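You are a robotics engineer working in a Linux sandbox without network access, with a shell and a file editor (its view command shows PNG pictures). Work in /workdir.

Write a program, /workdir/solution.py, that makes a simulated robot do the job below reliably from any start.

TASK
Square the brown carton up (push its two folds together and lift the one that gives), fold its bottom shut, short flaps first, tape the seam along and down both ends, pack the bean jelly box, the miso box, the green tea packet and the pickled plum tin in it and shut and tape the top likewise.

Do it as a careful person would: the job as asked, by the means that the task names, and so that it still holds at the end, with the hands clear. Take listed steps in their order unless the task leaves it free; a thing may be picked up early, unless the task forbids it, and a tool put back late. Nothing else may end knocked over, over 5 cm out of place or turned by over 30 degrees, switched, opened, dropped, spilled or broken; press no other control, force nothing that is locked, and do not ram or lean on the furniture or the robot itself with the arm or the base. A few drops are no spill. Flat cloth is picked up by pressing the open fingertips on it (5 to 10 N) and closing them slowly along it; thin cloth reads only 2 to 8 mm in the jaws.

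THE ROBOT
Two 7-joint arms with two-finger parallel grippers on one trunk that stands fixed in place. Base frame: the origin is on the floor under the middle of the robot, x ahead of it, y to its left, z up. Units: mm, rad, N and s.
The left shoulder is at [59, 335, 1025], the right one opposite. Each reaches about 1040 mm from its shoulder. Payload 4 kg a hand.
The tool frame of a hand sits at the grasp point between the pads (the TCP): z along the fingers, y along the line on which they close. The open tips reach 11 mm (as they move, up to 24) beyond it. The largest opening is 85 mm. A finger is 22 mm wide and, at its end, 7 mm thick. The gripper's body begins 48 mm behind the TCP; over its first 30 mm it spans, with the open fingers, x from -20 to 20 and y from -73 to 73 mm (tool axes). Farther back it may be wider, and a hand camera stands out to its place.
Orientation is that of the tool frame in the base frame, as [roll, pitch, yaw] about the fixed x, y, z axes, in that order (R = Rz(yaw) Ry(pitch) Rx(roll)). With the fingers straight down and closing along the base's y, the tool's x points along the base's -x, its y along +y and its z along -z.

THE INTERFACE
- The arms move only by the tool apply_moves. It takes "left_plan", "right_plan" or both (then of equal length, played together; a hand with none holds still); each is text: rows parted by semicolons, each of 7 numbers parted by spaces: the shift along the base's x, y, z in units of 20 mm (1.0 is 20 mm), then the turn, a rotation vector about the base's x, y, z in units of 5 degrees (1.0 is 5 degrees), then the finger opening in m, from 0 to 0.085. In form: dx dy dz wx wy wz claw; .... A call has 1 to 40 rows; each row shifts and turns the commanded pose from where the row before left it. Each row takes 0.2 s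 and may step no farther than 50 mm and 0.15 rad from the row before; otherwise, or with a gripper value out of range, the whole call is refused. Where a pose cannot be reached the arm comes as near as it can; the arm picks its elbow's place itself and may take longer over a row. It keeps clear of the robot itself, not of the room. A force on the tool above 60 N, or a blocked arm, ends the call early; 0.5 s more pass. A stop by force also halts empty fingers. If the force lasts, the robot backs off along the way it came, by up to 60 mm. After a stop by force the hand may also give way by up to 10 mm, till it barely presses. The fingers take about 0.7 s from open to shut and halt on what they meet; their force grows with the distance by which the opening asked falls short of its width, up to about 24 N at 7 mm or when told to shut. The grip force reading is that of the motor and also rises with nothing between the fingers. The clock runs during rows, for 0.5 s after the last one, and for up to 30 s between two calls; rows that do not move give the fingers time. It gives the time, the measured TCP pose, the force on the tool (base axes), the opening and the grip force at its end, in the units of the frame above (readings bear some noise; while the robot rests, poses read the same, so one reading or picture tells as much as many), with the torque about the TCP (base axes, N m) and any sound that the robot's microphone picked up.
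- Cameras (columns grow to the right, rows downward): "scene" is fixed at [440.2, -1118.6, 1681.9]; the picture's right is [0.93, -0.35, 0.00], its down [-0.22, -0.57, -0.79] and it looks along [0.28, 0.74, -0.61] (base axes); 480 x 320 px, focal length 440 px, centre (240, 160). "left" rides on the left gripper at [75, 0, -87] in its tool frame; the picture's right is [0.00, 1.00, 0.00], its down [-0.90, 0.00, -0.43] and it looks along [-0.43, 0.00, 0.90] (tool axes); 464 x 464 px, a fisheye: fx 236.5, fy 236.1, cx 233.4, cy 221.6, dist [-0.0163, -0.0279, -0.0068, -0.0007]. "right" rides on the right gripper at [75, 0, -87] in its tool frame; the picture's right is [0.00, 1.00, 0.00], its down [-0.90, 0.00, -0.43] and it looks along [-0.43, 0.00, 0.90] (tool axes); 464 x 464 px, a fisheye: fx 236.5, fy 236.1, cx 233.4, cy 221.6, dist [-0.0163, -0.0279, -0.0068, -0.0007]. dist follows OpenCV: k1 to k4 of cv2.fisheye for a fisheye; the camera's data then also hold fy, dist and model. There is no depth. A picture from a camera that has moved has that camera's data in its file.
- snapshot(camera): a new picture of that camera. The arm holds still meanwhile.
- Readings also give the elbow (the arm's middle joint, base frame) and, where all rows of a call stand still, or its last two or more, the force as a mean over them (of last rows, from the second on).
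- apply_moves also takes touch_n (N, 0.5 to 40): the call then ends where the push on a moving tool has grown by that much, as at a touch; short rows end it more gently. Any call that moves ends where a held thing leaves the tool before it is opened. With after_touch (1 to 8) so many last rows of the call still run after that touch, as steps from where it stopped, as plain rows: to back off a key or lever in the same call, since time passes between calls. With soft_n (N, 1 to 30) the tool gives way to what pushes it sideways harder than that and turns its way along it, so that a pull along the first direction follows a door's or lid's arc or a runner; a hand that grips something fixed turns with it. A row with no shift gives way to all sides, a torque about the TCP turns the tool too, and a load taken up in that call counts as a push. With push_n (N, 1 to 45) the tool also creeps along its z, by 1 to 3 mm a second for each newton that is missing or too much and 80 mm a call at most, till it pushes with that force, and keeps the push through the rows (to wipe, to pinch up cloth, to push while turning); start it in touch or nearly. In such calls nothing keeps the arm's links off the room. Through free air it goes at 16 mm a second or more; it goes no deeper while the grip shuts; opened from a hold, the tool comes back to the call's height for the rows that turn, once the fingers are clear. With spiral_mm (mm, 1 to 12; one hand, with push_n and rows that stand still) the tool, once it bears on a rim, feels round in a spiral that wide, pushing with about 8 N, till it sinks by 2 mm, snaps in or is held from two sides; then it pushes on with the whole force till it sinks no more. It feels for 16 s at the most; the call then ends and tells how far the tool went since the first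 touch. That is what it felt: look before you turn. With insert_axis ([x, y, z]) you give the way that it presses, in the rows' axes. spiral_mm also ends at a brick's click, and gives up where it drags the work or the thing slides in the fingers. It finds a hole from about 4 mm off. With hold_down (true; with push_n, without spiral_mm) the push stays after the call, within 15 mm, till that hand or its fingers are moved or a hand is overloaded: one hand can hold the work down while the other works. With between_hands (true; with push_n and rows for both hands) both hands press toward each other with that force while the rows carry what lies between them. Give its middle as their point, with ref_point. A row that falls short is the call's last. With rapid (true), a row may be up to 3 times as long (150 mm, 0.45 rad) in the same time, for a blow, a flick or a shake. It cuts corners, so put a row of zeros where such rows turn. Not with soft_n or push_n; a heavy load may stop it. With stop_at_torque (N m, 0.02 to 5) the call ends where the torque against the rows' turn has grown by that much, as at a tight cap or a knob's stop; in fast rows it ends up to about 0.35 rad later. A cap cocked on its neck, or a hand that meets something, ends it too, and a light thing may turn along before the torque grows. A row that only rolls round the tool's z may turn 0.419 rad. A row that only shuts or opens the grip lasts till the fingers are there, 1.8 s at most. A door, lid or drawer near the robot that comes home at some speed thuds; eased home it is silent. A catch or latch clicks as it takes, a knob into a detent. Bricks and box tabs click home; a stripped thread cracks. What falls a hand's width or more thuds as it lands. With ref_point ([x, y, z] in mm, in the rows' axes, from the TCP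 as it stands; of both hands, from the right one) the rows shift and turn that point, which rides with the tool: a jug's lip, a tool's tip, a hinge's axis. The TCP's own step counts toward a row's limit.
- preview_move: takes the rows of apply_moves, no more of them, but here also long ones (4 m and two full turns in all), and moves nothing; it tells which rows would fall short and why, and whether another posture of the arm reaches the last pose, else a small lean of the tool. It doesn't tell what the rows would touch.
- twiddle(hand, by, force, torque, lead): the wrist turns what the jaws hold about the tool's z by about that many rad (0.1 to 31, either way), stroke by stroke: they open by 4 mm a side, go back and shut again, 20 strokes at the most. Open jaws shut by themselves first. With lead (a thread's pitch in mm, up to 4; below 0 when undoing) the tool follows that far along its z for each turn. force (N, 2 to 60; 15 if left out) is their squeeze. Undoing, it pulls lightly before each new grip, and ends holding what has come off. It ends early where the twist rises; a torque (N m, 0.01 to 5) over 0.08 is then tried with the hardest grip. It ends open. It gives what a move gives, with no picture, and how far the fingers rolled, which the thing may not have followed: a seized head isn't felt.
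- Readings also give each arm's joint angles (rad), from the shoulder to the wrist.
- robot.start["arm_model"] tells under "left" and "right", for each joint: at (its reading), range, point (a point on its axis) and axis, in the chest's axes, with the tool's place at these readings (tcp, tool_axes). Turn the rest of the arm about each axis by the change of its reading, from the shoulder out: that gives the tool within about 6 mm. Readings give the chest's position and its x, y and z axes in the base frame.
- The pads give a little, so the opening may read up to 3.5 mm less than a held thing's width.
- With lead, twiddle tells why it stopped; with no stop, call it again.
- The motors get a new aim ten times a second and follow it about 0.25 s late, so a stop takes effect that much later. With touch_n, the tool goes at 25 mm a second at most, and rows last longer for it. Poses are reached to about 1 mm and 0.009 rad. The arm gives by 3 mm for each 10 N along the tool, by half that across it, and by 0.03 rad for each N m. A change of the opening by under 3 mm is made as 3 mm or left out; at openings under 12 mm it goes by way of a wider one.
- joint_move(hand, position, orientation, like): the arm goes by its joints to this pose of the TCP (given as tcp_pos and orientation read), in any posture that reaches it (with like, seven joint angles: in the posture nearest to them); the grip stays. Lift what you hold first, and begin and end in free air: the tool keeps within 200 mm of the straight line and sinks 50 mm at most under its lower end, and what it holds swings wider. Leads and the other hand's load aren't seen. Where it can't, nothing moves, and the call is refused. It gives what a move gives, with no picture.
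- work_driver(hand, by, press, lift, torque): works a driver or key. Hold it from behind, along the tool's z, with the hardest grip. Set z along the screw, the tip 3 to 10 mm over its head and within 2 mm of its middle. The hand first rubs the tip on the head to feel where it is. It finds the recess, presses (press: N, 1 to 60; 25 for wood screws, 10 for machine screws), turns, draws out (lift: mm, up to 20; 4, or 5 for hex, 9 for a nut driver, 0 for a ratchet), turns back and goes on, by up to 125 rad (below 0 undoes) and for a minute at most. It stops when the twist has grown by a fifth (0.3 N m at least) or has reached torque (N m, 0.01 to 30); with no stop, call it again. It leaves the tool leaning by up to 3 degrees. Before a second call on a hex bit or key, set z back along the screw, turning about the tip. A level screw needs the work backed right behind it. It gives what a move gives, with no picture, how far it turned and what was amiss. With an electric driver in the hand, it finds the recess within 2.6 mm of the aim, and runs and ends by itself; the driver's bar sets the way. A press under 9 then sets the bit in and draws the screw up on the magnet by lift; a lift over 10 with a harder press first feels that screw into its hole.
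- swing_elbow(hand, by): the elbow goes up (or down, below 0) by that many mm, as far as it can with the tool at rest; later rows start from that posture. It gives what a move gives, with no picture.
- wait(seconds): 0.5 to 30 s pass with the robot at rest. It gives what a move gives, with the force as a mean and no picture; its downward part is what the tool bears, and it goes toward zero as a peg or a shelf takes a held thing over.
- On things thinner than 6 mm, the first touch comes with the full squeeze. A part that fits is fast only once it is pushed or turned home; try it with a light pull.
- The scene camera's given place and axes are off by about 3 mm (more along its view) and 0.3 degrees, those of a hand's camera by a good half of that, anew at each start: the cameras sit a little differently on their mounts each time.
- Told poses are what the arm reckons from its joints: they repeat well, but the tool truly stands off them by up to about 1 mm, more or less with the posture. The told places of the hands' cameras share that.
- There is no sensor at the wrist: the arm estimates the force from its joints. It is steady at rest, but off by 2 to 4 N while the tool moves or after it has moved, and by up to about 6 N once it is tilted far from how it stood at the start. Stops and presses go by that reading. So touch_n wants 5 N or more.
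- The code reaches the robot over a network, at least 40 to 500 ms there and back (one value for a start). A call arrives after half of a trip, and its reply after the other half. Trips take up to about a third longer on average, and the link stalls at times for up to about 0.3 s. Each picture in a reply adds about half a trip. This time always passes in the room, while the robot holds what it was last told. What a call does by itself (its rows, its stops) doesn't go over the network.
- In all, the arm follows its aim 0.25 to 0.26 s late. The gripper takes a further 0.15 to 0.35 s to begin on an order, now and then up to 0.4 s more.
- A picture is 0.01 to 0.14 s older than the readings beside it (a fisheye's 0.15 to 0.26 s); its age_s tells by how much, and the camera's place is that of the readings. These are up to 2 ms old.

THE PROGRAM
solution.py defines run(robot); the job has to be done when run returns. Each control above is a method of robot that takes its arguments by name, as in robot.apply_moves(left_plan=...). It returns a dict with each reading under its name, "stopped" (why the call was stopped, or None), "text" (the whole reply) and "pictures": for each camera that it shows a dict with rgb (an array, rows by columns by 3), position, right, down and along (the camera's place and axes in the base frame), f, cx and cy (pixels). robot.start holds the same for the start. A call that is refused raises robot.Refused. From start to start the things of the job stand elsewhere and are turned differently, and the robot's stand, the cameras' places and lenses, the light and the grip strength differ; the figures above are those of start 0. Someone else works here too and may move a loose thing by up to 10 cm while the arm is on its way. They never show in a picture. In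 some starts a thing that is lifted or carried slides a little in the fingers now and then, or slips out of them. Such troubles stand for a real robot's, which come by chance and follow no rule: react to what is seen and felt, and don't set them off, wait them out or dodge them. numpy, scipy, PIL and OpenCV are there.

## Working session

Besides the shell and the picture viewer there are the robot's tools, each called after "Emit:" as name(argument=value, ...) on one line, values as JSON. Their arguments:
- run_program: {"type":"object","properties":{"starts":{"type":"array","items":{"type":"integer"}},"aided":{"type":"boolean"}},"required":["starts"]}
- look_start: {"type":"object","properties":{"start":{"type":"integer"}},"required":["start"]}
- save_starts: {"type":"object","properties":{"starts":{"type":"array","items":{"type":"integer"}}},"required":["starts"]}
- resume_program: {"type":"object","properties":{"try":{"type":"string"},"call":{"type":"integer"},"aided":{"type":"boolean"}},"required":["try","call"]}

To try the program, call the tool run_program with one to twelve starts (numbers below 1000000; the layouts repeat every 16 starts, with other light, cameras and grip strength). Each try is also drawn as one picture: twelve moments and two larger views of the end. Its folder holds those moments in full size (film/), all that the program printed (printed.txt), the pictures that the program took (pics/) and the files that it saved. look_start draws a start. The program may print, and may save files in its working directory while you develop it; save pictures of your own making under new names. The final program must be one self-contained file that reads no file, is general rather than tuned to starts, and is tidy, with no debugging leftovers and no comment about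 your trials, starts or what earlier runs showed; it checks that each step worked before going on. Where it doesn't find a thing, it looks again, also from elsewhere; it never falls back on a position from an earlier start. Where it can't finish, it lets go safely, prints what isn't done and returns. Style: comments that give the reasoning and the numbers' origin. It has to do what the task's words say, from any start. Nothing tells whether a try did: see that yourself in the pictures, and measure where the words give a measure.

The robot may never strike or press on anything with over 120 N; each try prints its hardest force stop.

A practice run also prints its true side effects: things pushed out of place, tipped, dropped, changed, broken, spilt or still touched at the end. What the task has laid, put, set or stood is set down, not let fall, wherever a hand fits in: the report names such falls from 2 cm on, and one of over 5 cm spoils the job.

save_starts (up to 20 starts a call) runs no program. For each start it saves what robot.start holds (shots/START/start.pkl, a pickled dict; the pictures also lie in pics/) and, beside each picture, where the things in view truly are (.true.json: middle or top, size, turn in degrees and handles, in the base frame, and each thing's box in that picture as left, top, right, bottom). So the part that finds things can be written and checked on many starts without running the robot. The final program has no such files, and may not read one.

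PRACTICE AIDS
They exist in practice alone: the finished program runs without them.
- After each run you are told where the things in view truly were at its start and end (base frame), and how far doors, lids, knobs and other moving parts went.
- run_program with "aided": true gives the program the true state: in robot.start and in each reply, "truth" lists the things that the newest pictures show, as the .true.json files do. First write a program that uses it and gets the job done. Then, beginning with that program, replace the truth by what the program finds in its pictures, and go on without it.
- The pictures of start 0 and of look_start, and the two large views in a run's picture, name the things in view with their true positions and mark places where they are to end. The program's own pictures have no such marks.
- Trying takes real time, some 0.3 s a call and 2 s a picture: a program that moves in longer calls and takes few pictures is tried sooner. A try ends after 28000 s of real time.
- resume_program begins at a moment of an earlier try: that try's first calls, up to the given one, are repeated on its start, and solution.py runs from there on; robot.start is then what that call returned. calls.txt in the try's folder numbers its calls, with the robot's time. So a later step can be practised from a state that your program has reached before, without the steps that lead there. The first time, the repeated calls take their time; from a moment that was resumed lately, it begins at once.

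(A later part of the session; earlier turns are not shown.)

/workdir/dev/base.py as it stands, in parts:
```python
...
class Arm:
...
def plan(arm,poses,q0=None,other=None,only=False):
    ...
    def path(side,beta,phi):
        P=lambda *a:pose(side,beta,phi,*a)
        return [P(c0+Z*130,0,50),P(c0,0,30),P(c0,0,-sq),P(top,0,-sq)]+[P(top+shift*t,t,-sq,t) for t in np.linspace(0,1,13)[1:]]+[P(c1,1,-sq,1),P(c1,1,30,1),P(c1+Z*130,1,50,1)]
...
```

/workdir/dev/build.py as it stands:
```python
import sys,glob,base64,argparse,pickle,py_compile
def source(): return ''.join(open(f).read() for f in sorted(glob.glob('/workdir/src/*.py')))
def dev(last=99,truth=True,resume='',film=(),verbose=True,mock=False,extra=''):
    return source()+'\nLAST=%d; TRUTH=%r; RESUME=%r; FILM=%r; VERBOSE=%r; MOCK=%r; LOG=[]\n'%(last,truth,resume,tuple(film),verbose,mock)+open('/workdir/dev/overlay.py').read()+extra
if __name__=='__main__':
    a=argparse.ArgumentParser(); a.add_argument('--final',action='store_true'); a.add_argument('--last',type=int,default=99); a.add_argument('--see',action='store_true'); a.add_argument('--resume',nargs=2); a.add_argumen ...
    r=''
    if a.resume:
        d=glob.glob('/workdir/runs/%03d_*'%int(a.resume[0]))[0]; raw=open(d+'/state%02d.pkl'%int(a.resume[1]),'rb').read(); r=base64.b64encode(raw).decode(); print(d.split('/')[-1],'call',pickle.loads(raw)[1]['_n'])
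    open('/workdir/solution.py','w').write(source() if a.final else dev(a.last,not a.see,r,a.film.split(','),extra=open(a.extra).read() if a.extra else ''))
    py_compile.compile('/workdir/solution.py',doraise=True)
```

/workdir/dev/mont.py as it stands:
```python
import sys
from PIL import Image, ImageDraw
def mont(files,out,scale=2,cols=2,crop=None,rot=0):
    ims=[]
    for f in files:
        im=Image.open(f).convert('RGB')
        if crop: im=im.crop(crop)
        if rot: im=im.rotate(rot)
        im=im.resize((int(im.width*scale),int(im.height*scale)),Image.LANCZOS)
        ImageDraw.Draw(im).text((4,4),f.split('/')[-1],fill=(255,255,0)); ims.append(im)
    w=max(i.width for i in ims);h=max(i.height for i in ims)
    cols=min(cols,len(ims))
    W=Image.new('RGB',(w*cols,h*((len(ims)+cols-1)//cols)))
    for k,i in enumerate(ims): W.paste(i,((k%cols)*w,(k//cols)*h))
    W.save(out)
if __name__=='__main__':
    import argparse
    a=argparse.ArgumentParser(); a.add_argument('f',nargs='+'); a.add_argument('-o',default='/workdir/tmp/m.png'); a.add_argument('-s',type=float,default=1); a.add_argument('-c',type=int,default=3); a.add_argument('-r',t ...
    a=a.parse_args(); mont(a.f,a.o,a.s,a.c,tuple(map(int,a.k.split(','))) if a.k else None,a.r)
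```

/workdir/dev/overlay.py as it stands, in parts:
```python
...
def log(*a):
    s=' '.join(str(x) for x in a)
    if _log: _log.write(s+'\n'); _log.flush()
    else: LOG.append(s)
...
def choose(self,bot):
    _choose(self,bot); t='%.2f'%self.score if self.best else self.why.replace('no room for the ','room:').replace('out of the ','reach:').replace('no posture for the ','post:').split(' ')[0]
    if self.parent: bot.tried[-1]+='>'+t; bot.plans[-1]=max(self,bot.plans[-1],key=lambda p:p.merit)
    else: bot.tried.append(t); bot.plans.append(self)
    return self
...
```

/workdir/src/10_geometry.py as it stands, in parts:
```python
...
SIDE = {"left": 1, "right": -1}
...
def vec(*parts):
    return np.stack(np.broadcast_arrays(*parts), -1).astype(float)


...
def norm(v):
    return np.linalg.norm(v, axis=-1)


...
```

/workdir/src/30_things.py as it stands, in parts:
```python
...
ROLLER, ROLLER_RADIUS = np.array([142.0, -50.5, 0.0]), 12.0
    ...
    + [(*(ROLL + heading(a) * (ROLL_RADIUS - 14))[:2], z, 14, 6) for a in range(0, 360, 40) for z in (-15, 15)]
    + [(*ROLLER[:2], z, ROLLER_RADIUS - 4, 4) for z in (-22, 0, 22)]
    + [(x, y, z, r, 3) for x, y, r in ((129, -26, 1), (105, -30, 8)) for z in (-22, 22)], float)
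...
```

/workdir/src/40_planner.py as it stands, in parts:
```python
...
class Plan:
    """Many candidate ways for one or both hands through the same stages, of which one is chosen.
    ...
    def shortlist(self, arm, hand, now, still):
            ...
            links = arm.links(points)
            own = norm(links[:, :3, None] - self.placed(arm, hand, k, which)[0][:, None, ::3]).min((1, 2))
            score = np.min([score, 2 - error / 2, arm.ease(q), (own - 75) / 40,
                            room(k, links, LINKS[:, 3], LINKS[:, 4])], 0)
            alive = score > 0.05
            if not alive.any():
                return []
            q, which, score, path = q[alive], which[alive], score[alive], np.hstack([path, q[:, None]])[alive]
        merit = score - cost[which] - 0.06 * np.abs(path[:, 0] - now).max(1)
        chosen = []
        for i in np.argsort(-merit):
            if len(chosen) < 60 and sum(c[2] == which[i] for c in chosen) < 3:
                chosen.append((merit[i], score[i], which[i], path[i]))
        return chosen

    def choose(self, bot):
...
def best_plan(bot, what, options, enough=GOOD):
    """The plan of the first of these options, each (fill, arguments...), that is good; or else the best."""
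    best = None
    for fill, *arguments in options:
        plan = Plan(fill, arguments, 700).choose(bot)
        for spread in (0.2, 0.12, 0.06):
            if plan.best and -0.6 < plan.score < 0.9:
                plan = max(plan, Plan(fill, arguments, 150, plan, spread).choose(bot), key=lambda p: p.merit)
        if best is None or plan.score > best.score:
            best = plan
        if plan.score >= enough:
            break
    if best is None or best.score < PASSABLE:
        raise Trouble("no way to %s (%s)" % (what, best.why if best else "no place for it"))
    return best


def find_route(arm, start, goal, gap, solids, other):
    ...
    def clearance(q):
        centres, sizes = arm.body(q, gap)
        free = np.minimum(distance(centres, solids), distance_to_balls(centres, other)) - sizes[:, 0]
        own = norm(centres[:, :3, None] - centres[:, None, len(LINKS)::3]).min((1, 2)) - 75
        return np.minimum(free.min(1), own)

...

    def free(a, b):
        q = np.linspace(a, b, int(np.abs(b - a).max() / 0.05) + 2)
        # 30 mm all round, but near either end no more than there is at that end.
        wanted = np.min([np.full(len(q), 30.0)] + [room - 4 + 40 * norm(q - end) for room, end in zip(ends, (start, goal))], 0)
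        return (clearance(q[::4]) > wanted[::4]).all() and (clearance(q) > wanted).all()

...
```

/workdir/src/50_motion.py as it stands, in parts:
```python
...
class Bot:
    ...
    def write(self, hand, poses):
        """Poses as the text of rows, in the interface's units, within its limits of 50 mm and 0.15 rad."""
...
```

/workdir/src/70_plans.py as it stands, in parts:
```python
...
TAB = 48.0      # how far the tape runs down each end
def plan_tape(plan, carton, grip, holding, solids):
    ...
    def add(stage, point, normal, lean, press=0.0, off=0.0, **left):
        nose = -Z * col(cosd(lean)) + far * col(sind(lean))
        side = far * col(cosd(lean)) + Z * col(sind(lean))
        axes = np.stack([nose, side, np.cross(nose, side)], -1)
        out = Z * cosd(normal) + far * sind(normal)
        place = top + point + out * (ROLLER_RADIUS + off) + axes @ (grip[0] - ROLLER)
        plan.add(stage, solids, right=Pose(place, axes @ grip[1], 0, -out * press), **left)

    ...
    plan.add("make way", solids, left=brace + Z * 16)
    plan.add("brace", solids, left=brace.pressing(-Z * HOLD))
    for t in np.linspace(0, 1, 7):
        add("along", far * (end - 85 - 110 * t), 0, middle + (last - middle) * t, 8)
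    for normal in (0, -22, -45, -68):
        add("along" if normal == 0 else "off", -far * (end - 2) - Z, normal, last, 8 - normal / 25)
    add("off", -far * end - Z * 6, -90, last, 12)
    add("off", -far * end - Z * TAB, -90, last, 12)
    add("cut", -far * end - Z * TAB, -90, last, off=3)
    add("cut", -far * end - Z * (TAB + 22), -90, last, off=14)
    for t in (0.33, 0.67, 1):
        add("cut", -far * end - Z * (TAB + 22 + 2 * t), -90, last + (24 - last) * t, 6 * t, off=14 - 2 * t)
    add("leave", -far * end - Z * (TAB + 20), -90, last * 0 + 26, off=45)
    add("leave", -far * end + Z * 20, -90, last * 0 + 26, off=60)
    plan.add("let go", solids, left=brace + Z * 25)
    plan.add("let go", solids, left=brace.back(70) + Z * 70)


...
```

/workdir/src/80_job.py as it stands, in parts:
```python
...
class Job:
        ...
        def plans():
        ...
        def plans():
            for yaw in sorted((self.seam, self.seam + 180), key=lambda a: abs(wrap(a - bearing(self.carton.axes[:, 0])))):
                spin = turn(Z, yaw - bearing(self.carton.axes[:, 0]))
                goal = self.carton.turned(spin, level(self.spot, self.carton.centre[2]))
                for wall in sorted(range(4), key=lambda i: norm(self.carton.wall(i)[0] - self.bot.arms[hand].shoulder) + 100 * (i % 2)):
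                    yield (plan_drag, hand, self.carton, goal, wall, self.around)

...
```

View /workdir/tmp/m.png

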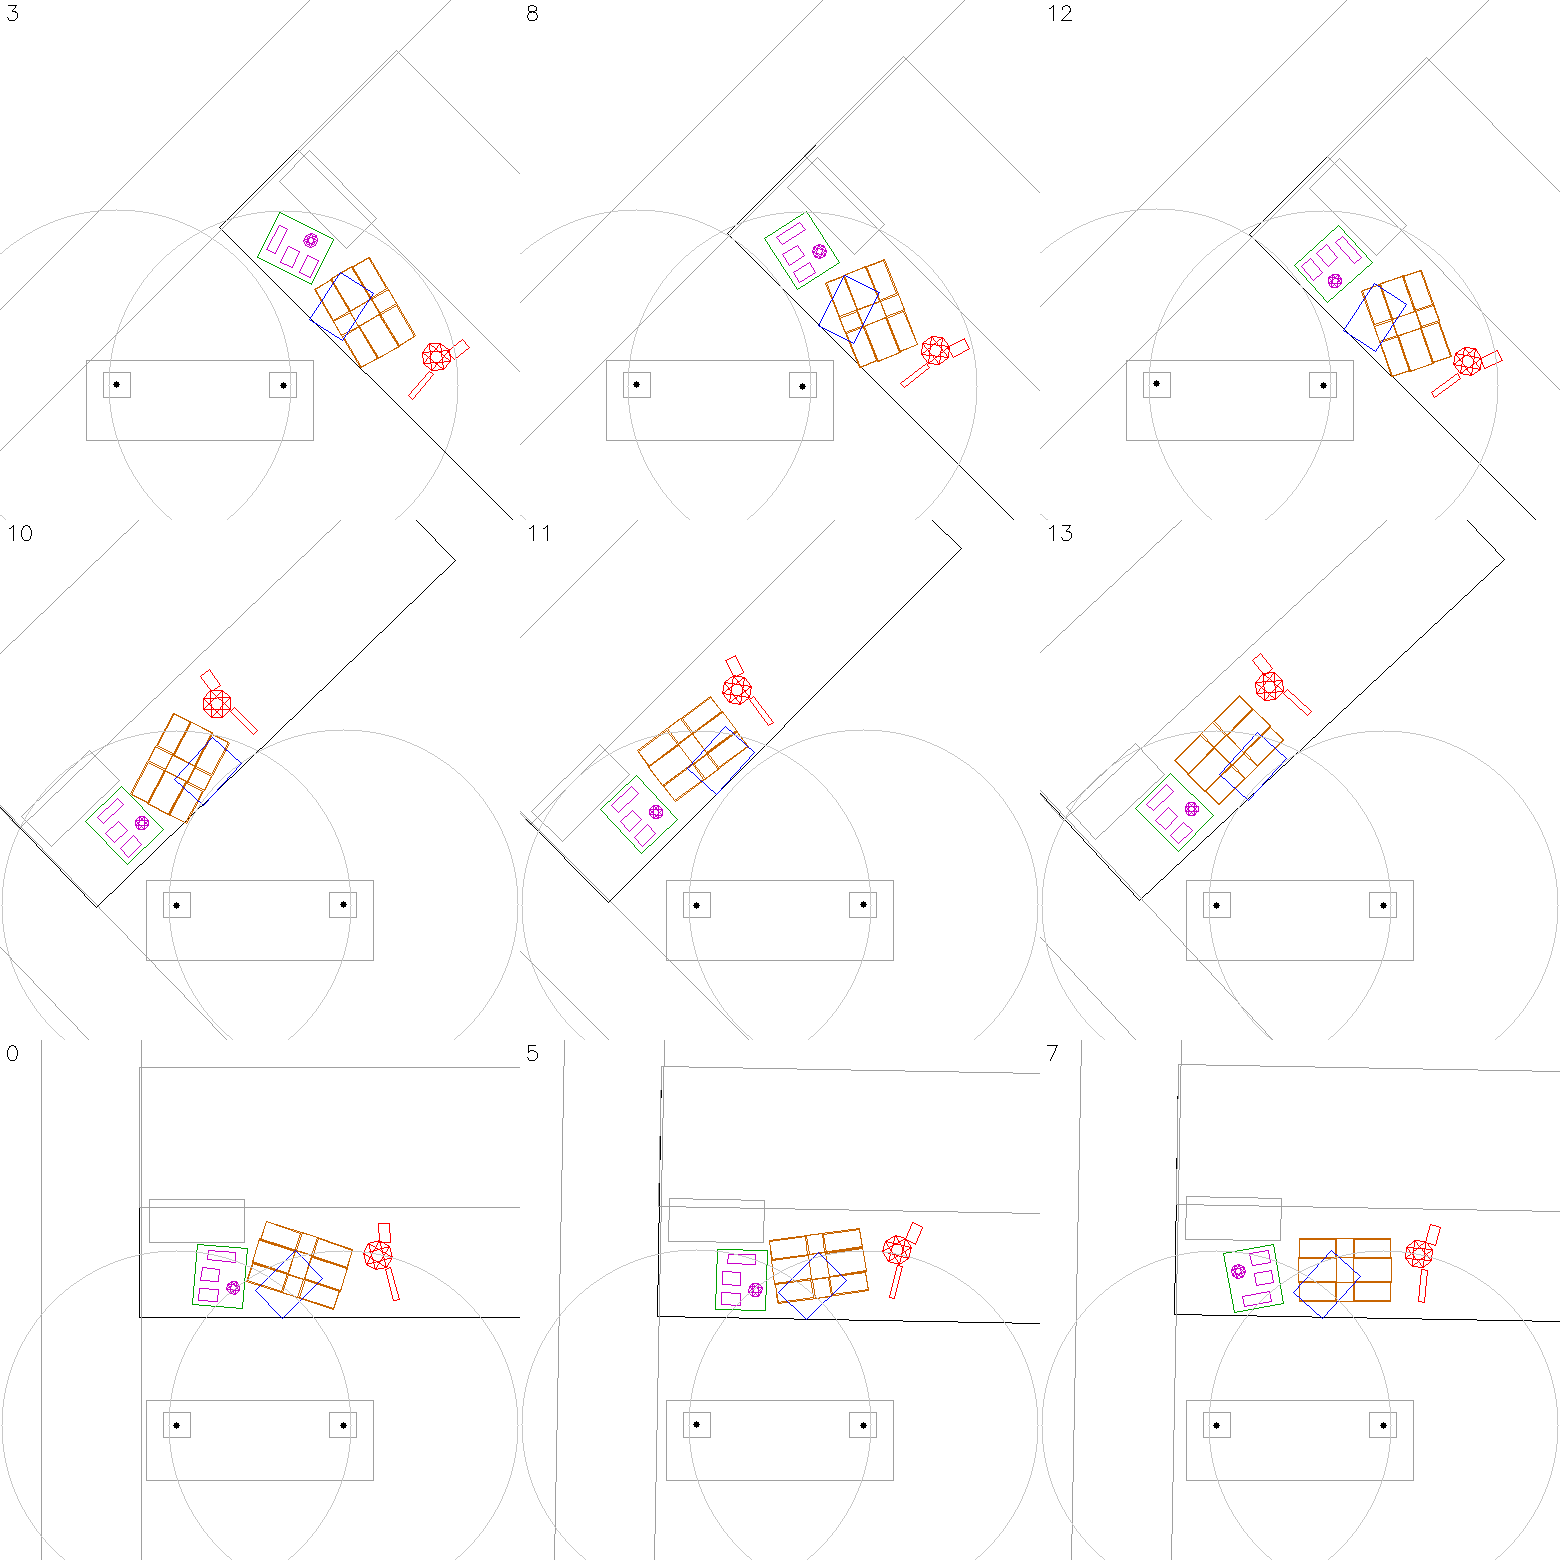

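```bash
cd /workdir && time python3 dev/mock.py 4,9; cat tmp/mock4.txt | tail -32
```

```text
 4 spot [618.5 -13.2 740. ] -30.0  | FAILED 7 take the tape gun Trouble('no way to tape the seam (no room for the right hand)')  (38s)
      PLAN FAIL tape the seam ['room:right', 'room:right', 'room:right']
           why: right reach 464 cut54 0 b[113 -27  57] s9 ; left reach 457
           why: right reach 233 cut55 0 b[113 -27  57] s9 ; left reach 457
           why: right reach 700 cut54 0 b[123 -27  28] s9 ; left reach 457
 9 spot [ 617. -156.  740.] -48.0  | FAILED 7 take the tape gun Trouble('no way to tape the seam (no room for the right hand)')  (32s)
      PLAN FAIL tape the seam ['room:right', 'room:right', 'room:right']
           why: right reach 700 cut54 0 b[113 -27  57] s9 ; left reach 273
           why: right reach 697 cut55 0 b[113 -27  57] s9 ; left reach 273
           why: right reach 700 cut54 0 b[123 -27  28] s9 ; left reach 273
== 0 find the things  call 0  t=0
== 1 choose where to work  call 0  t=0
   spot [618.5 -13.2 740. ] -30.0
== 2 bring the carton within reach  call 0  t=0
 plan square the carton =0.77 0.76>0.76>0.76>0.77 11s ['l az78 ln36', 'r az-94 ln41']
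== 3 square the carton  call 0  t=0
 plan square the carton =0.77 0.76>0.76>0.76>0.77 12s ['l az78 ln36', 'r az-94 ln41']
== 4 stand the carton bottom up  call 14  t=51
 plan turn the carton =1.00 1.00 1s ['r az-81 ln55', 'l az86 ln51']
== 5 put it in place  call 23  t=77
 plan move the carton =0.93 0.93 0s ['r az-59 ln2']
== 6 shut the bottom  call 33  t=104
 plan fold the short flaps =0.95 -0.06>0.08>0.95 5s ['r az-119 ln7', 'l az139 ln47']
 plan fold a long flap =1.00 1.00 0s ['l az95 ln65']
 plan fold a long flap =1.00 1.00 1s ['r az-120 ln25']
== 7 take the tape gun  call 56  t=176
 PLAN FAIL tape the seam ['room:right', 'room:right', 'room:right']
      why: right reach 464 cut54 0 b[113 -27  57] s9 ; left reach 457
      why: right reach 233 cut55 0 b[113 -27  57] s9 ; left reach 457
      why: right reach 700 cut54 0 b[123 -27  28] s9 ; left reach 457
FAILED 7 take the tape gun Trouble('no way to tape the seam (no room for the right hand)') 
real	0m38.294s
user	1m6.690s
sys	0m2.971s
```

```bash
cd /workdir && ls runs/024_start4 runs/021_start4; for r in 021 022 023 024; do echo == $r; grep -n -i -B3 -A2 "snap" runs/${r}_*/log.txt | cut -c1-200 | head -30; done
```

```text
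runs/021_start4:
calls.txt
film
film.png
log.txt
pics
printed.txt
rec.pkl
solution.py

runs/024_start4:
calls.txt
film
film.png
log.txt
pics
printed.txt
rec.pkl
solution.py
== 021
== 022
== 023
3-228.6 R [ 616.2 -231.5 1063.4] err [-1.3 -1.  -1.6] 0.3deg F [-0.9 -1.  -2.9] gap 22.1 25.0 el [ 320 -629 1162] 
4-   ## 110 carton [577.0, -26.0, 866.0] yaw -103 tilt 90 gun [613.0, -193.0, 1020.0] yaw 83 tilt 88 lebofl=90.5 lewa=91.2 ribofl=90.5 babofl=90.4 frbofl=90.4
5-[-0.2, 0.42, 0.13]
6:230.4 R [ 622.9 -202.3 1063.4] err [-0.4 -0.4 -2.7] 0.3deg F [-2.8 -1.2 -3.2] gap 22.1 25.1 el [ 349 -600 1168] heard: snap
7-   ## 140 carton [577.0, -26.0, 866.0] yaw -103 tilt 90 gun [621.0, -163.0, 1020.0] yaw 83 tilt 88 lebofl=90.5 lewa=91.2 ribofl=90.5 babofl=90.4 frbofl=90.4
8-[-0.4, 0.5, 0.28]
== 024
```

```bash
cd /workdir && tail -32 runs/023_start4/solution.py | cut -c1-260; cat runs/023_start4/log.txt | cut -c1-200;  tail -28 runs/024_start4/solution.py | cut -c1-260; cat runs/024_start4/log.txt | cut -c1-200 | head -30; ls runs/023_start4/pics
```

```text
    return pt-z*23.5-inw*w*np.clip((n@-inw)*4,-1,1),R
def long_flaps(b,c,u,v,top,g=50):
    def on(out,along,phi,r): 
        H=c+out*75+u*along; H[2]=top; k,s=cs(phi); return H+r*(Z*k-out*s)+3.2*(out*k+Z*s)
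    def lp(phi,rho,cam,off=np.zeros(3),out=-v):
        R0=frame(-Z*cs(35)[0]-u*cs(35)[1],out); R=rot(np.cross(Z,out),rho)@R0
        low=R[:,0]*-np.sign(R[2,0]); p=on(out,65,phi,50)+off-R[:,2]*reach(g)-R[:,1]*g/2-low*11
        return p,frame(R[:,2],R[:,1]*cam),g
    def rp(phi,roll,off=np.zeros(3),out=v):
        z=-Z*cs(58)[0]+u*cs(58)[1]; R=frame(z,out); low=R[:,0]*-np.sign(R[2,0]); wy,wx=(7.3,11) if roll%180==0 else (11,7.3)
        return on(out,15,phi,58)+off-z*23.5+out*wy-low*wx,R@rot(Z,roll),0
    PH=(0,15,30,45,60,75,85,90)
    l=pick(b,'left',[[lp(0,20,k,Z*90-v*20),lp(0,20,k,-v*15)]+[lp(a,20*min(1,(90-a)/30),k) for a in PH]+[lp(90,0,k,-Z*7)] for k in(1,-1)]); setup(b,'left',l)
    r=pick(b,'right',[[rp(0,k,Z*60+v*10-u*60),rp(0,k,v*15)]+[rp(min(90,a*1.1),k) for a in PH]+[rp(90,k,-Z*3)] for k in(0,90,180,270)]); setup(b,'right',r)
    b.go(left=l[1],right=r[1],step=15); b.go(left=l[2:6],right=r[2:6],step=8); b.show(45); b.go(left=l[6:],right=r[6:],step=8); b.show('shut','scene')
    p,R=r[-1][:2]; b.go(right=[(p+Z*30,R),(p+Z*100-u*150,R)]); b.wait(1); print(b.F('left')); b.show('held','scene')
def take_gun(b,a=90,U=-45):
    t=b.T['red tape gun']; G=rot(Z,t['yaw']); O=A(*t['centre']); grip=gun_grip(a,U); p,R=O+G@grip[0],G@grip[1]
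    setup(b,'right',[(p+Z*180,R),(p,R)]); b.gun=True
    b.go(right=[(p+Z*40,R,55)]); b.go(right=(p,R),step=10); b.go(right=[(None,None,0)]*3); b.show('grip','right')
    b.go(right=[(p+Z*30,R),(p+Z*220,R)],step=10); b.show('lifted','right'); return grip
def true_grip(b):
    t=b.T['red tape gun']; G=rot(Z,t['yaw'])@rot(Y,t['tilt']); return G.T@(b.pos('right')-A(*t['centre'])),G.T@b.R('right')
def run(robot):
    b=Bot(robot); b.gun=True
    grip=(A(-56.7,-17.6,-7.5),gun_grip(57)[1])
    c=A(652,-43,0); u=unit(A(.225,.974,0)); top=920.5; E=c-u*113.2+Z*top
    def on(x,pre,lean): return gun_tool(grip,E+u*x+Z*(12-pre),u,lean)
    b.cmd['right']=on(80,-60,-60)
    p=b.pos('left'); b.go(left=[(p+Z*40,None),(p+Z*90+u*130,None)],step=10); b.show('left gone','left')
    for x in (110,140,170,200,230):
        b.go(right=on(x,-60,-60),step=6); b.show(x,'left'); print(b.last['right_wrist_torque'])
226.0 L [ 693.5  152.1 1030.7] err [ -3.1   1.5 -21.1] 1.3deg F [-1.3 -1.1  0.2] gap 53.1 0.1 el [ 387  329 1290] 
   ## left gone carton [577.0, -26.0, 866.0] yaw -103 tilt 90 gun [608.0, -222.0, 1019.0] yaw 83 tilt 88 lebofl=90.5 lewa=91.2 ribofl=90.5 babofl=90.4 frbofl=90.4
228.6 R [ 616.2 -231.5 1063.4] err [-1.3 -1.  -1.6] 0.3deg F [-0.9 -1.  -2.9] gap 22.1 25.0 el [ 320 -629 1162] 
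   ## 110 carton [577.0, -26.0, 866.0] yaw -103 tilt 90 gun [613.0, -193.0, 1020.0] yaw 83 tilt 88 lebofl=90.5 lewa=91.2 ribofl=90.5 babofl=90.4 frbofl=90.4
[-0.2, 0.42, 0.13]
230.4 R [ 622.9 -202.3 1063.4] err [-0.4 -0.4 -2.7] 0.3deg F [-2.8 -1.2 -3.2] gap 22.1 25.1 el [ 349 -600 1168] heard: snap
   ## 140 carton [577.0, -26.0, 866.0] yaw -103 tilt 90 gun [621.0, -163.0, 1020.0] yaw 83 tilt 88 lebofl=90.5 lewa=91.2 ribofl=90.5 babofl=90.4 frbofl=90.4
[-0.4, 0.5, 0.28]
232.2 R [ 629.7 -173.  1063.4] err [ 0.1 -0.7 -2.3] 0.3deg F [-1.7 -1.4 -3.3] gap 22.1 25.2 el [ 374 -569 1171] 
   ## 170 carton [577.0, -26.0, 866.0] yaw -103 tilt 90 gun [628.0, -134.0, 1019.0] yaw 83 tilt 88 lebofl=90.5 ribofl=90.5 lewa=91.2 babofl=90.4 frbofl=90.4
[-0.36, 0.51, 0.25]
234.0 R [ 636.4 -143.8 1063.4] err [ 0.5 -1.5 -2. ] 0.4deg F [-1.2 -0.4 -3.6] gap 22.1 25.0 el [ 392 -539 1175] 
   ## 200 carton [577.0, -26.0, 866.0] yaw -103 tilt 90 gun [635.0, -106.0, 1020.0] yaw 83 tilt 88 ribofl=90.5 lebofl=90.5 lewa=91.2 babofl=90.4 frbofl=90.4
[-0.32, 0.6, 0.11]
235.9 R [ 643.2 -114.6 1063.4] err [ 0.8 -1.7 -1.9] 0.4deg F [-1.7 -0.7 -3.3] gap 22.1 24.8 el [ 409 -509 1177] 
   ## 230 carton [577.0, -26.0, 866.0] yaw -103 tilt 90 gun [642.0, -77.0, 1020.0] yaw 83 tilt 88 ribofl=90.5 lebofl=90.5 babofl=90.4 lewa=91.2 frbofl=90.4
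[-0.39, 0.46, 0.14]
    setup(b,'right',[(p+Z*180,R),(p,R)]); b.gun=True
    b.go(right=[(p+Z*40,R,55)]); b.go(right=(p,R),step=10); b.go(right=[(None,None,0)]*3); b.show('grip','right')
    b.go(right=[(p+Z*30,R),(p+Z*220,R)],step=10); b.show('lifted','right'); return grip
def true_grip(b):
    t=b.T['red tape gun']; G=rot(Z,t['yaw'])@rot(Y,t['tilt']); return G.T@(b.pos('right')-A(*t['centre'])),G.T@b.R('right')
def run(robot):
    b=Bot(robot); b.snap('scene')
    def state(tag):
        b.snap('scene'); T=b.T; c,u,v=box_frame(b); f=A(*T['brown carton front bottom flap']['centre']); w=A(*T['brown carton']['centre'])
        tip=w+Z*51+2*(f-w-Z*51); print(tag,'tcp->wall mid %.1f'%((w-b.pos('right'))@v),'flap',T['brown carton front bottom flap']['now'],'moved',c,T['brown carton']['yaw'],T['brown carton']['tilt']); return c,u,v
    b.go(left=(A(500,300,1150),None))
    for name,sg,ext in(('black',-1,57),('camera',1,98)):
        c,u,v=state(name); R=framex(-Z,v*sg); P=lambda d,z=880:(A(*(c-v*(76.6+d))[:2],z),R,0)
        setup(b,'right',[P(ext+40,1060),P(ext+20),P(ext-20)])
        b.go(right=P(ext+15))
        for d in(ext+4,ext-8,ext-18): b.go(right=P(d),step=4); state(d)
        b.go(right=[P(ext+30),P(ext+30,1060)])
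    # one-handed crease of the right short flap
    c,u,v=state('crease'); H=c-u*111.6; H[2]=913; g=80; R=frame(-Z,u)
    def at(phi,r,g=g):
        k,s=cs(phi); pt=H+r*(Z*k+u*s)+1.6*(-u*k+Z*s)
        return pt-u*(g/2+7*np.clip((100-phi)/20,0,1))+Z*reach(g),R,g
    path=[(at(0,66)[0]-u*20+Z*40,R,g),(at(0,66)[0]-u*10,R,g)]+[at(a,r) for a,r in((0,67),(15,64),(30,60),(45,56),(60,53),(75,52),(90,52),(105,52),(120,52),(135,52))]
    setup(b,'right',path)
    b.go(right=path[1:7],step=6); b.show(60,'scene'); b.go(right=path[7:],step=6); b.show(135)
    def pinch(g): return A(*(H+u*(g/2-3))[:2],913-45+reach(g)),R,g
    for g2 in(40,30,20,10): b.go(right=[pinch(g2),(None,)],step=4); b.show(g2)
    b.go(right=[pinch(40),pinch(60),(pinch(60)[0]+Z*130,R)],step=8); b.show('free','scene')
101.3 L [ 500.  300. 1150.] err [-0.6 -0.8 -0.2] 0.1deg F [0.  1.2 0.2] gap 59.2 0.1 el [ 277  396 1379] 
black tcp->wall mid -79.5 flap 0.3 moved [658.5 -40.5 866. ] -93.0 90
plan right 78 [0.12, 0.74, -1.13, 1.1, -2.49, -1.65, -1.12] {'reach': 200, 'joint': 78, 'wall': 533, 'table': 231, 'wrist': 378, 'other': 276}
  jm 105.0 [ 0.2  0.3 -0.4] [0.0, 0.01, -0.01, -0.01, 0.01, -0.01, 0.0] 
  jm 107.5 [-0.7 -0.  -0.2] [-0.0, -0.01, 0.01, 0.01, -0.01, 0.01, 0.01] 
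  jm 110.0 [ 0.1  0.8 -0.1] [0.01, -0.01, 0.03, -0.0, -0.02, 0.0, 0.01] 
111.6 R [510.2 -31.9 880. ] err [-0.9  0.7  0. ] 0.1deg F [-0.6  0.2  0. ] gap 0.0 18.0 el [ 391 -307 1283] 
112.8 R [521.1 -32.5 880. ] err [ 0.1 -0.  -0.5] 0.1deg F [-0.8 -0.1 -0.7] gap 0.0 18.1 el [ 395 -307 1278] 
61 tcp->wall mid 60.9 flap 0.3 moved [658.5 -40.5 866. ] -93.0 90
114.3 R [533.1 -33.2 880. ] err [-0.2 -0.2 -0.2] 0.2deg F [-1.9  0.7 -0.3] gap 0.0 18.2 el [ 399 -304 1274] 
49 tcp->wall mid 54.2 flap 0.4 moved [664. -41. 867.] -93.0 90
115.7 R [543.1 -33.8 880. ] err [-0.3  0.1 -0.6] 0.2deg F [-1.3  0.1 -0.3] gap 0.0 18.2 el [ 402 -303 1269] 
39 tcp->wall mid 54.1 flap 0.4 moved [674.  -41.5 866. ] -93.0 90
118.6 R [ 495.2  -31.  1060. ] err [ 0.8 -0.6 -1.1] 0.2deg F [-1.5  0.4 -0.1] gap 0.0 18.0 el [ 337 -302 1339] 
camera tcp->wall mid 101.0 flap 0.4 moved [674.  -41.5 866. ] -93.0 90
plan right 84 [0.09, 0.7, -1.16, 1.19, -2.51, -1.62, 1.97] {'reach': 200, 'joint': 84, 'wall': 533, 'table': 231, 'wrist': 368, 'other': 278}
  jm 122.7 [-0.3  0.4  0.4] [-0.0, 0.0, -0.0, -0.0, -0.0, -0.0, -0.01] 
  jm 125.7 [-0.2 -0.1 -0.1] [-0.0, -0.0, -0.0, 0.0, 0.0, 0.0, -0.0] 
  jm 128.7 [ 0.1  0.4 -0.2] [-0.0, 0.01, -0.02, 0.0, 0.01, -0.0, -0.01] 
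  jm 131.7 [-0.  -0.  -0.2] [-0.01, 0.01, -0.02, 0.0, 0.02, -0.01, -0.01] 
133.5 R [484.7 -31.3 880. ] err [-0.3 -0.3 -0.1] 0.1deg F [ 0.7 -0.3  0.1] gap 0.0 18.2 el [ 389 -315 1285] 
134.7 R [495.7 -31.9 880. ] err [-0.5  0.  -0.5] 0.1deg F [-1.5  0.2 -1. ] gap 0.0 17.8 el [ 393 -314 1282] 
102 tcp->wall mid 101.8 flap 0.4 moved [674.  -41.5 866. ] -93.0 90
136.1 R [507.6 -32.5 880. ] err [0.1 0.2 0.1] 0.1deg F [-0.7 -0.3 -0.9] gap 0.0 18.5 el [ 396 -313 1277] 
90 tcp->wall mid 98.3 flap 0.5 moved [682.  -41.5 866. ] -93.0 90
137.5 R [517.6 -33.1 880. ] err [-0.1 -0.7 -0.3] 0.1deg F [-1.2 -0.5 -0.3] gap 0.0 18.5 el [ 400 -313 1273] 
80 tcp->wall mid 97.4 flap 0.7 moved [691.5 -42.5 866. ] -93.0 90
139.7 R [ 469.7  -30.5 1060. ] err [-0.8  0.6  0.5] 0.1deg F [ 0.8  0.  -0.7] gap 0.0 18.1 el [ 334 -314 1343] 
crease tcp->wall mid 146.1 flap 0.7 moved [691.5 -42.5 866. ] -93.0 90
plan right 52 [0.02, 0.92, -0.64, 0.55, -2.64, -1.75, -0.39] {'reach': 200, 'joint': 52, 'wall': 646, 'table': 235, 'wrist': 423, 'other': 406}
132_left.json
132_left.png
134_left.json
134_left.png
137_left.json
137_left.png
139_left.json
139_left.png
141_left.json
141_left.png
143_left.json
143_left.png
145_left.json
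145_left.png
```

```bash
cd /workdir && tail -9 runs/022_start4/solution.py | cut -c1-260; grep -v "##" runs/022_start4/log.txt | cut -c1-150; python3 dev/mont.py runs/023_start4/pics/13{2,4,7,9}_left.png -s 1.6 -c 2
```

```text
def run(robot):
    b=Bot(robot); b.gun=True
    grip=(A(-56.7,-17.6,-7.5),gun_grip(57)[1])
    c=A(652,-43,0); u=unit(A(.225,.974,0)); top=920.5; E=c-u*113.2+Z*top
    def on(x,pre,lean): return gun_tool(grip,E+u*x+Z*(12-pre),u,lean)
    b.cmd['right']=on(80,8,10)
    for lean in (-20,-35,-42,-48,-54,-60):
        b.go(right=[on(80,5,a) for a in (lean+4,lean)],ang=.05,step=8); b.show(lean,'scene')
    b.go(right=on(80,-60,-60),step=5); b.show('up','scene'); b.snap('left')
209.0 R [ 629.6 -173.4 1103. ] err [-1.9  0.3 -1.7] 0.7deg F [-1.8 -1.6 -0.9] gap 22.1 24.4 el [ 323 -478 1318] 
211.2 R [ 620.1 -214.3 1071.4] err [-1.3 -0.1 -1.5] 0.3deg F [-0.8 -0.8 -1.2] gap 22.1 24.6 el [ 317 -557 1267] 
213.7 R [ 616.4 -230.4 1053.1] err [-0.2 -0.2 -1.8] 0.6deg F [-0.5 -1.3 -0.4] gap 22.1 24.5 el [ 318 -592 1229] 
215.1 R [ 613.6 -242.4 1036. ] err [-0.1 -2.4  3. ] 1.2deg F [-2.6 -5.   8. ] gap 22.1 25.2 el [ 317 -619 1191] 
216.6 R [ 611.3 -252.5 1017.7] err [ 0.2 -6.4  7.3] 2.1deg F [ -2.2 -10.5  14.6] gap 22.4 24.7 el [ 315 -644 1140] 
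218.0 R [ 609.4 -260.7  998.4] err [  1.4 -11.5   9.6] 2.7deg F [ -5.3 -16.7  17.6] gap 22.7 24.7 el [ 307 -666 1083] 
221.4 R [ 609.4 -260.7 1063.4] err [-0.  -0.9 -2. ] 0.3deg F [-1.9 -0.9 -2.1] gap 22.1 24.9 el [ 289 -658 1154] 
```

View /workdir/tmp/m.png

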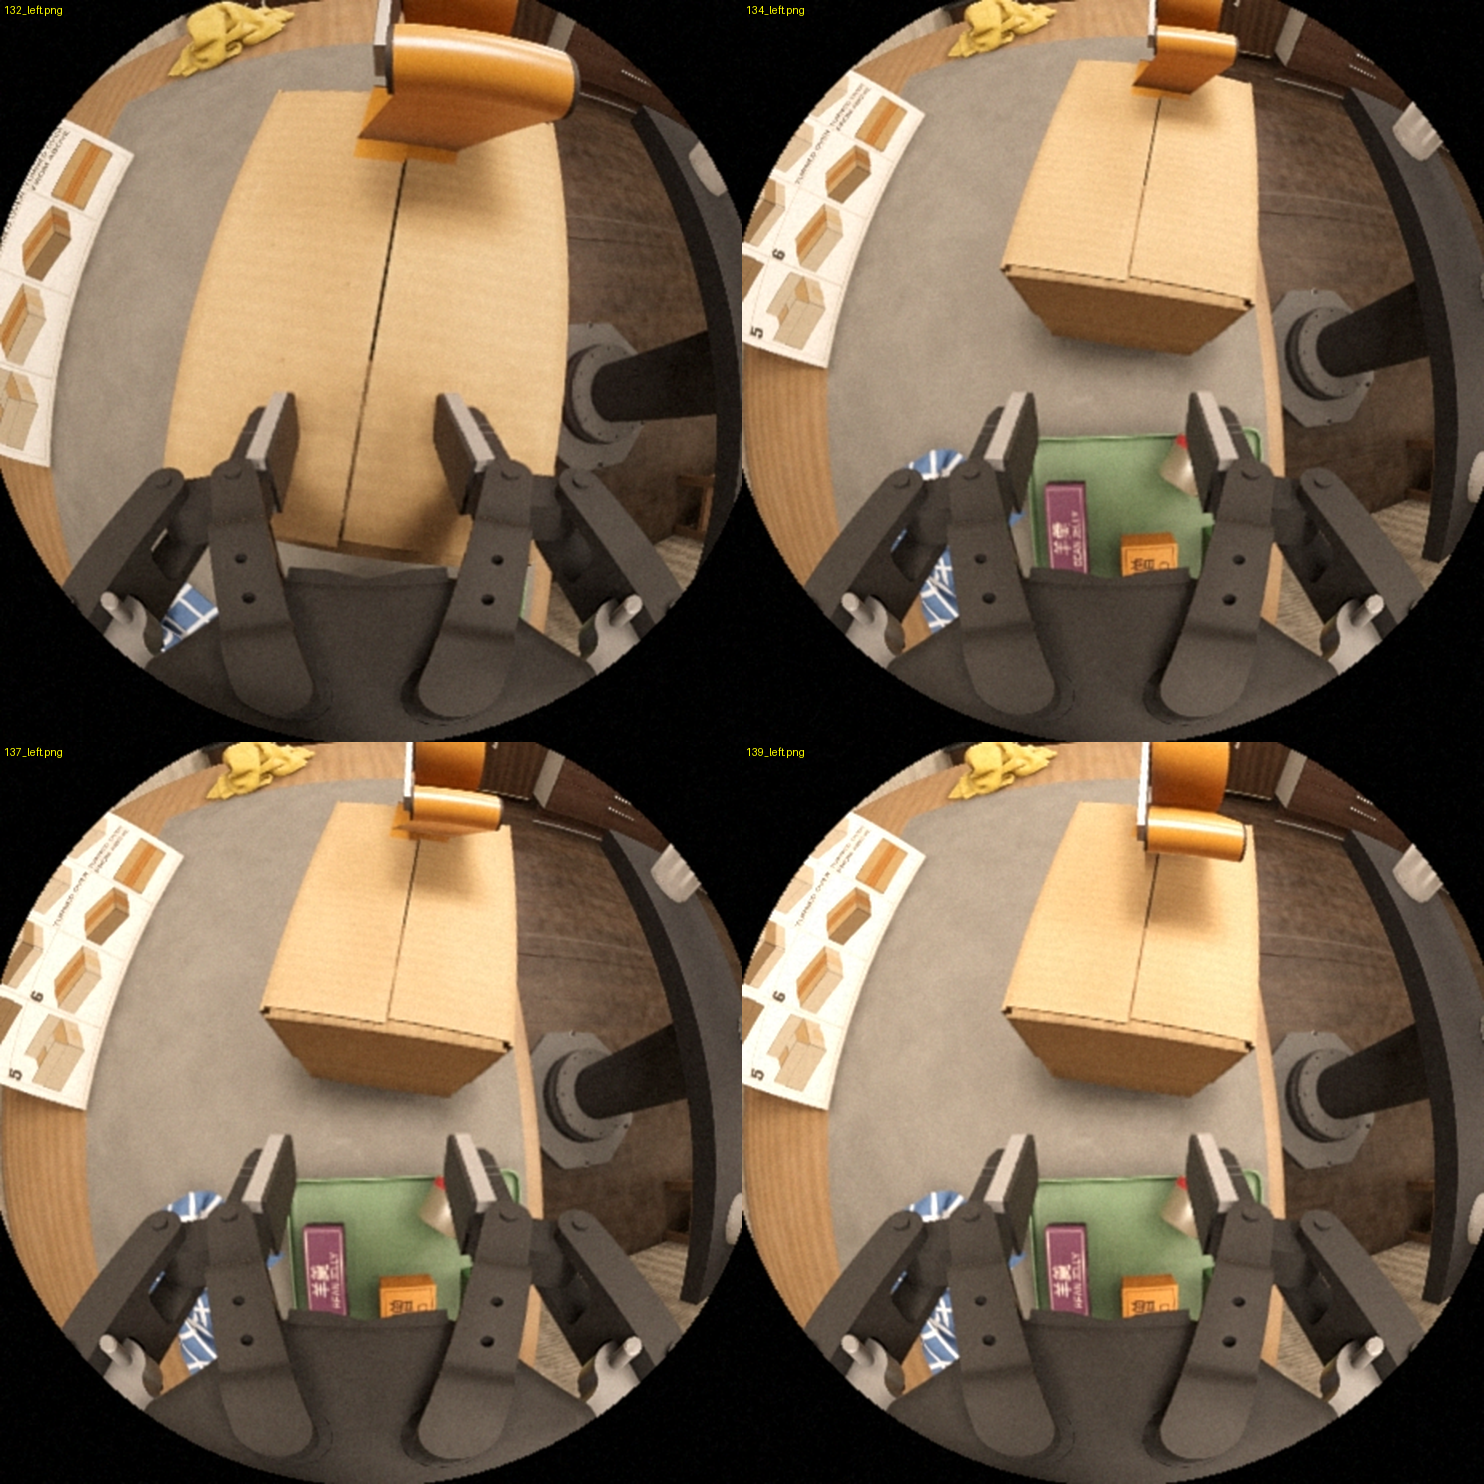

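```bash
cd /workdir && python3 - <<'E'
p='src/70_plans.py'; s=open(p).read()
a=s.index('    add("cut", -far * end - Z * TAB, -90, last, off=3)'); b=s.index('    plan.add("let go", solids, left=brace + Z * 25)')
s=s[:a]+'''    add("cut", -far * end - Z * TAB, -90, last, off=5)
    add("cut", -far * end - Z * (TAB + 38), -90, last, off=6)
    add("leave", -far * end - Z * (TAB + 30), -90, last - 6, off=30)
    add("leave", -far * end + Z * 20, -90, last - 22, off=55)
'''+s[b:]
open(p,'w').write(s)
E
time python3 dev/mock.py 4,9; cat tmp/mock4.txt | tail -32
```

```text
 4 spot [618.5 -13.2 740. ] -30.0  | FAILED 7 take the tape gun Trouble('no way to tape the seam (too little room)')  (89s)
      PLAN FAIL tape the seam ['0.09>0.22>0.27>0.15', '0.10>0.10>0.10>0.21', '0.09>0.10>0.10>0.21']
           why: -0.07 apart let go53 link3-[-84   0 -30] ; 0.13 r off41 [171  32  85] s9 ; 0.53 r reach start0
           why: -0.42 apart leave55 link3-[-84   0 -30] ; 0.37 r reach start0 ; 0.57 r ease leave54[ 2.2  0.3  1.3  2.1 -1.7 -0.2 -1.1]
           why: 0.21 apart let go56 link3-[-84   0 -30] ; 0.35 r off43 [178  32  64] s9 ; 0.37 r ease cut49[ 2.   1.5  1.6  2.5 -2.9  1.2 -0.6]
 9 spot [ 617. -156.  740.] -48.0 7:tape=0.36 8:tape=0.36 | FAILED 14 pack the green tea packet Trouble('no free way for the arms')  (107s)
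== 0 find the things  call 0  t=0
== 1 choose where to work  call 0  t=0
   spot [618.5 -13.2 740. ] -30.0
== 2 bring the carton within reach  call 0  t=0
 plan square the carton =0.77 0.76>0.76>0.76>0.77 12s ['l az78 ln36', 'r az-94 ln41']
== 3 square the carton  call 0  t=0
 plan square the carton =0.77 0.76>0.76>0.76>0.77 13s ['l az78 ln36', 'r az-94 ln41']
== 4 stand the carton bottom up  call 14  t=51
 plan turn the carton =1.00 1.00 1s ['r az-81 ln55', 'l az86 ln51']
== 5 put it in place  call 23  t=77
 plan move the carton =0.93 0.93 0s ['r az-59 ln2']
== 6 shut the bottom  call 33  t=104
 plan fold the short flaps =0.95 -0.06>0.08>0.95 6s ['r az-119 ln7', 'l az139 ln47']
 plan fold a long flap =1.00 1.00 0s ['l az95 ln65']
 plan fold a long flap =1.00 1.00 1s ['r az-120 ln25']
== 7 take the tape gun  call 56  t=176
 PLAN FAIL tape the seam ['0.09>0.22>0.27>0.15', '0.10>0.10>0.10>0.21', '0.09>0.10>0.10>0.21']
      why: -0.07 apart let go53 link3-[-84   0 -30] ; 0.13 r off41 [171  32  85] s9 ; 0.53 r reach start0
      why: -0.42 apart leave55 link3-[-84   0 -30] ; 0.37 r reach start0 ; 0.57 r ease leave54[ 2.2  0.3  1.3  2.1 -1.7 -0.2 -1.1]
      why: 0.21 apart let go56 link3-[-84   0 -30] ; 0.35 r off43 [178  32  64] s9 ; 0.37 r ease cut49[ 2.   1.5  1.6  2.5 -2.9  1.2 -0.6]
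FAILED 7 take the tape gun Trouble('no way to tape the seam (too little room)') 
real	1m47.509s
user	3m11.950s
sys	0m3.278s
```

```bash
cd /workdir && python3 - <<'E'
p='src/40_planner.py'; s=open(p).read()
a=s.index('    def free(a, b):')
s=s[:a]+'''    def advance(a, b):
        """The last free posture on the way from a to b."""
        q = np.linspace(a, b, int(np.abs(b - a).max() / 0.05) + 2)
        # 30 mm all round, but near either end no more than there is at that end.
        wanted = np.min([np.full(len(q), 30.0)] + [room - 4 + 25 * norm(q - end) for room, end in zip(ends, (start, goal))], 0)
        blocked = np.flatnonzero(clearance(q) < wanted)
        return q[max(blocked[0] - 2, 0)] if len(blocked) else b

    # Two trees of free ways grow from both ends till they meet; a branch is a list of postures.
    random, trees = np.random.default_rng(0), ([[start]], [[goal]])
    low, high = np.maximum(arm.low + 0.15, (-9, 0, -9, 0.3, -9, -9, -9)), arm.high - 0.15
    for k in range(1200):
        target, branches = np.clip((start, goal)[k % 2] + random.normal(0, min(k / 40, 1), 7) * random.uniform(), low, high), {}
        for side in (k % 2, 1 - k % 2):
            nearest = min(trees[side], key=lambda branch: norm(branch[-1] - target))
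            reached, wanted, = advance(nearest[-1], target), target
            branches[side], target = nearest + [reached], reached
            trees[side].append(branches[side])
        if reached is wanted:
            route, short = branches[0] + branches[1][::-1], [start]
            while len(route) > 1:
                skip = next((i for i in range(len(route) - 1, 1, -1) if advance(route[0], route[i]) is route[i]), 1)
                route = route[skip:]
                short.append(route[0])
            return short
    return None
'''
s=s.replace("reached, wanted, = ","reached, wanted = ")
s=s.replace('''        merit = score - cost[which] - 0.06 * np.abs(path[:, 0] - now).max(1)
''','''        # An elbow that is high and on its own side leaves the most freedom for the steps to come.
        elbow = (points[alive, 3] - arm.shoulder) @ vec(0, 0.4 * SIDE[hand], 1)
        merit = score - cost[which] - 0.05 * np.abs(path[:, 0] - now).max(1) + elbow / 2000
''')
s=s.replace('''        plan = Plan(fill, arguments, 700).choose(bot)
''','''        plan = Plan(fill, arguments, 300).choose(bot)
        if not plan.best:
            plan = Plan(fill, arguments, 2500).choose(bot)
''')
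s=s.replace('''            if plan.best and -0.6 < plan.score < 0.9:
                plan = max(plan, Plan(fill, arguments, 150, plan, spread)''','''            if plan.best and -0.8 < plan.score < enough + spread:
                plan = max(plan, Plan(fill, arguments, 120, plan, spread)''')
open(p,'w').write(s)
p='src/30_things.py'; s=open(p).read()
s=s.replace("[(*ROLLER[:2], z, ROLLER_RADIUS - 4, 4) for","[(*ROLLER[:2], z, ROLLER_RADIUS - 8, 4) for")
open(p,'w').write(s)
p='dev/overlay.py'; s=open(p).read()
s=s.replace("    if self.parent: bot.tried[-1]+='>'+t; bot.plans[-1]=max(self,bot.plans[-1],key=lambda p:p.merit)","    if self.parent or self.count>1000: bot.tried[-1]+='>'+t; bot.plans[-1]=max(self,bot.plans[-1],key=lambda p:p.merit)")
open(p,'w').write(s)
E
time python3 dev/mock.py 4,9; cat tmp/mock4.txt | tail -52
```

```text
 4 spot [618.5 -13.2 740. ] -30.0 15:pack=0.62 18:fold=0.60 | == END call 241 t=758  (50s)
 9 spot [ 617. -156.  740.] -48.0 13:pack=0.63 15:pack=0.40 | == END call 241 t=755  (52s)
== 0 find the things  call 0  t=0
== 1 choose where to work  call 0  t=0
   spot [618.5 -13.2 740. ] -30.0
== 2 bring the carton within reach  call 0  t=0
 plan square the carton =0.73 0.73 2s ['l az85 ln35', 'r az-98 ln41']
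== 3 square the carton  call 0  t=0
 plan square the carton =0.76 0.73>0.73>0.76 8s ['l az76 ln40', 'r az-95 ln41']
== 4 stand the carton bottom up  call 18  t=64
 plan turn the carton =1.00 1.00 1s ['r az-91 ln46', 'l az98 ln36']
== 5 put it in place  call 26  t=87
 plan move the carton =0.85 0.86>0.85 0s ['r az-59 ln2']
== 6 shut the bottom  call 36  t=114
 plan fold the short flaps =0.87 0.29>0.87 3s ['r az-119 ln14', 'l az123 ln32']
 plan fold a long flap =1.00 1.00 0s ['l az96 ln49']
 plan fold a long flap =1.00 1.00 0s ['r az-120 ln51']
== 7 take the tape gun  call 56  t=176
 plan tape the seam =1.00 1.00 1s ['r az-136 ln64', 'l az103 ln49']
 plan take the tape gun =1.00 1.00 0s ['r az172 ln30']
== 8 tape the bottom  call 71  t=220
 plan tape the seam =1.00 1.00 1s ['r az-136 ln64', 'l az103 ln49']
== 9 put the tape gun back  call 89  t=285
 plan put the tape gun back =1.00 1.00 0s ['r az172 ln30']
== 10 turn the carton on its end  call 99  t=313
 plan turn the carton =1.00 1.00 1s ['r az-94 ln54', 'l az93 ln51']
== 11 turn the carton upright  call 110  t=346
 plan turn the carton =1.00 1.00 1s ['r az-102 ln53', 'l az83 ln37']
== 12 put it in place  call 121  t=382
== 13 pack the miso box  call 121  t=382
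 plan pack the miso box =0.71 0.69>0.71>0.71>0.71 2s ['l az97 ln11']
== 14 pack the green tea packet  call 138  t=437
 plan pack the green tea packet =0.73 0.72>0.72>0.73>0.73 2s ['l az-172 ln34']
== 15 pack the bean jelly box  call 154  t=487
 plan pack the bean jelly box =0.62 0.63>0.63>0.63>0.62 2s ['l az151 ln9']
      why: 0.62 l reach start0 ; 0.80 l down29 [ -7 -61 -75] s15
== 16 pack the pickled plum tin  call 165  t=521
 plan pack the pickled plum tin =0.71 0.66>0.69>0.71>0.71 2s ['l az152 ln22']
== 17 put it in place  call 176  t=552
== 18 shut the top  call 176  t=552
 plan fold the short flaps =0.60 0.55>0.59>0.59>0.60 reach:left>reach:left reach:left>reach:left room:right>room:right 13s ['r az-119 ln14', 'l az159 ln43']
      why: 0.60 r fold4 [7 3 8] s12 ; 0.61 r reach start0 ; 0.84 r ease leave24[ 0.2  0.8 -0.4  1.3  0.3  0.8 -2.6]
 plan fold a long flap =1.00 1.00 0s ['l az96 ln46']
 plan fold a long flap =1.00 1.00 0s ['r az-121 ln33']
== 19 take the tape gun  call 201  t=630
 plan tape the seam =0.99 0.99 2s ['r az-135 ln63', 'l az100 ln46']
 plan take the tape gun =1.00 1.00 0s ['r az172 ln30']
== 20 tape the top  call 211  t=658
 plan tape the seam =1.00 1.00 1s ['r az-135 ln63', 'l az100 ln46']
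== 21 put the tape gun back  call 230  t=727
 plan put the tape gun back =1.00 1.00 0s ['r az172 ln30']
== END call 241 t=758 
real	0m52.226s
user	1m40.927s
sys	0m0.967s
```

```bash
cd /workdir && cat > dev/logs.sh <<'E'
#!/bin/bash
# logs of the last run (all starts), from step $1 on
n=$(ls /workdir/runs | tail -1 | cut -c1-3); n=${3:-$n}
for d in /workdir/runs/${n}_*; do echo "#### $d"; awk -v k=${1:-0} '/^== [0-9]/{on=($2>=k)} /^FAILED/{on=1} on' $d/log.txt | cut -c1-${2:-200}; done
E
chmod +x dev/logs.sh; python3 dev/build.py --last 9 --film fold,span,press,hold,on,off,cut
```

```text
(no output)
```

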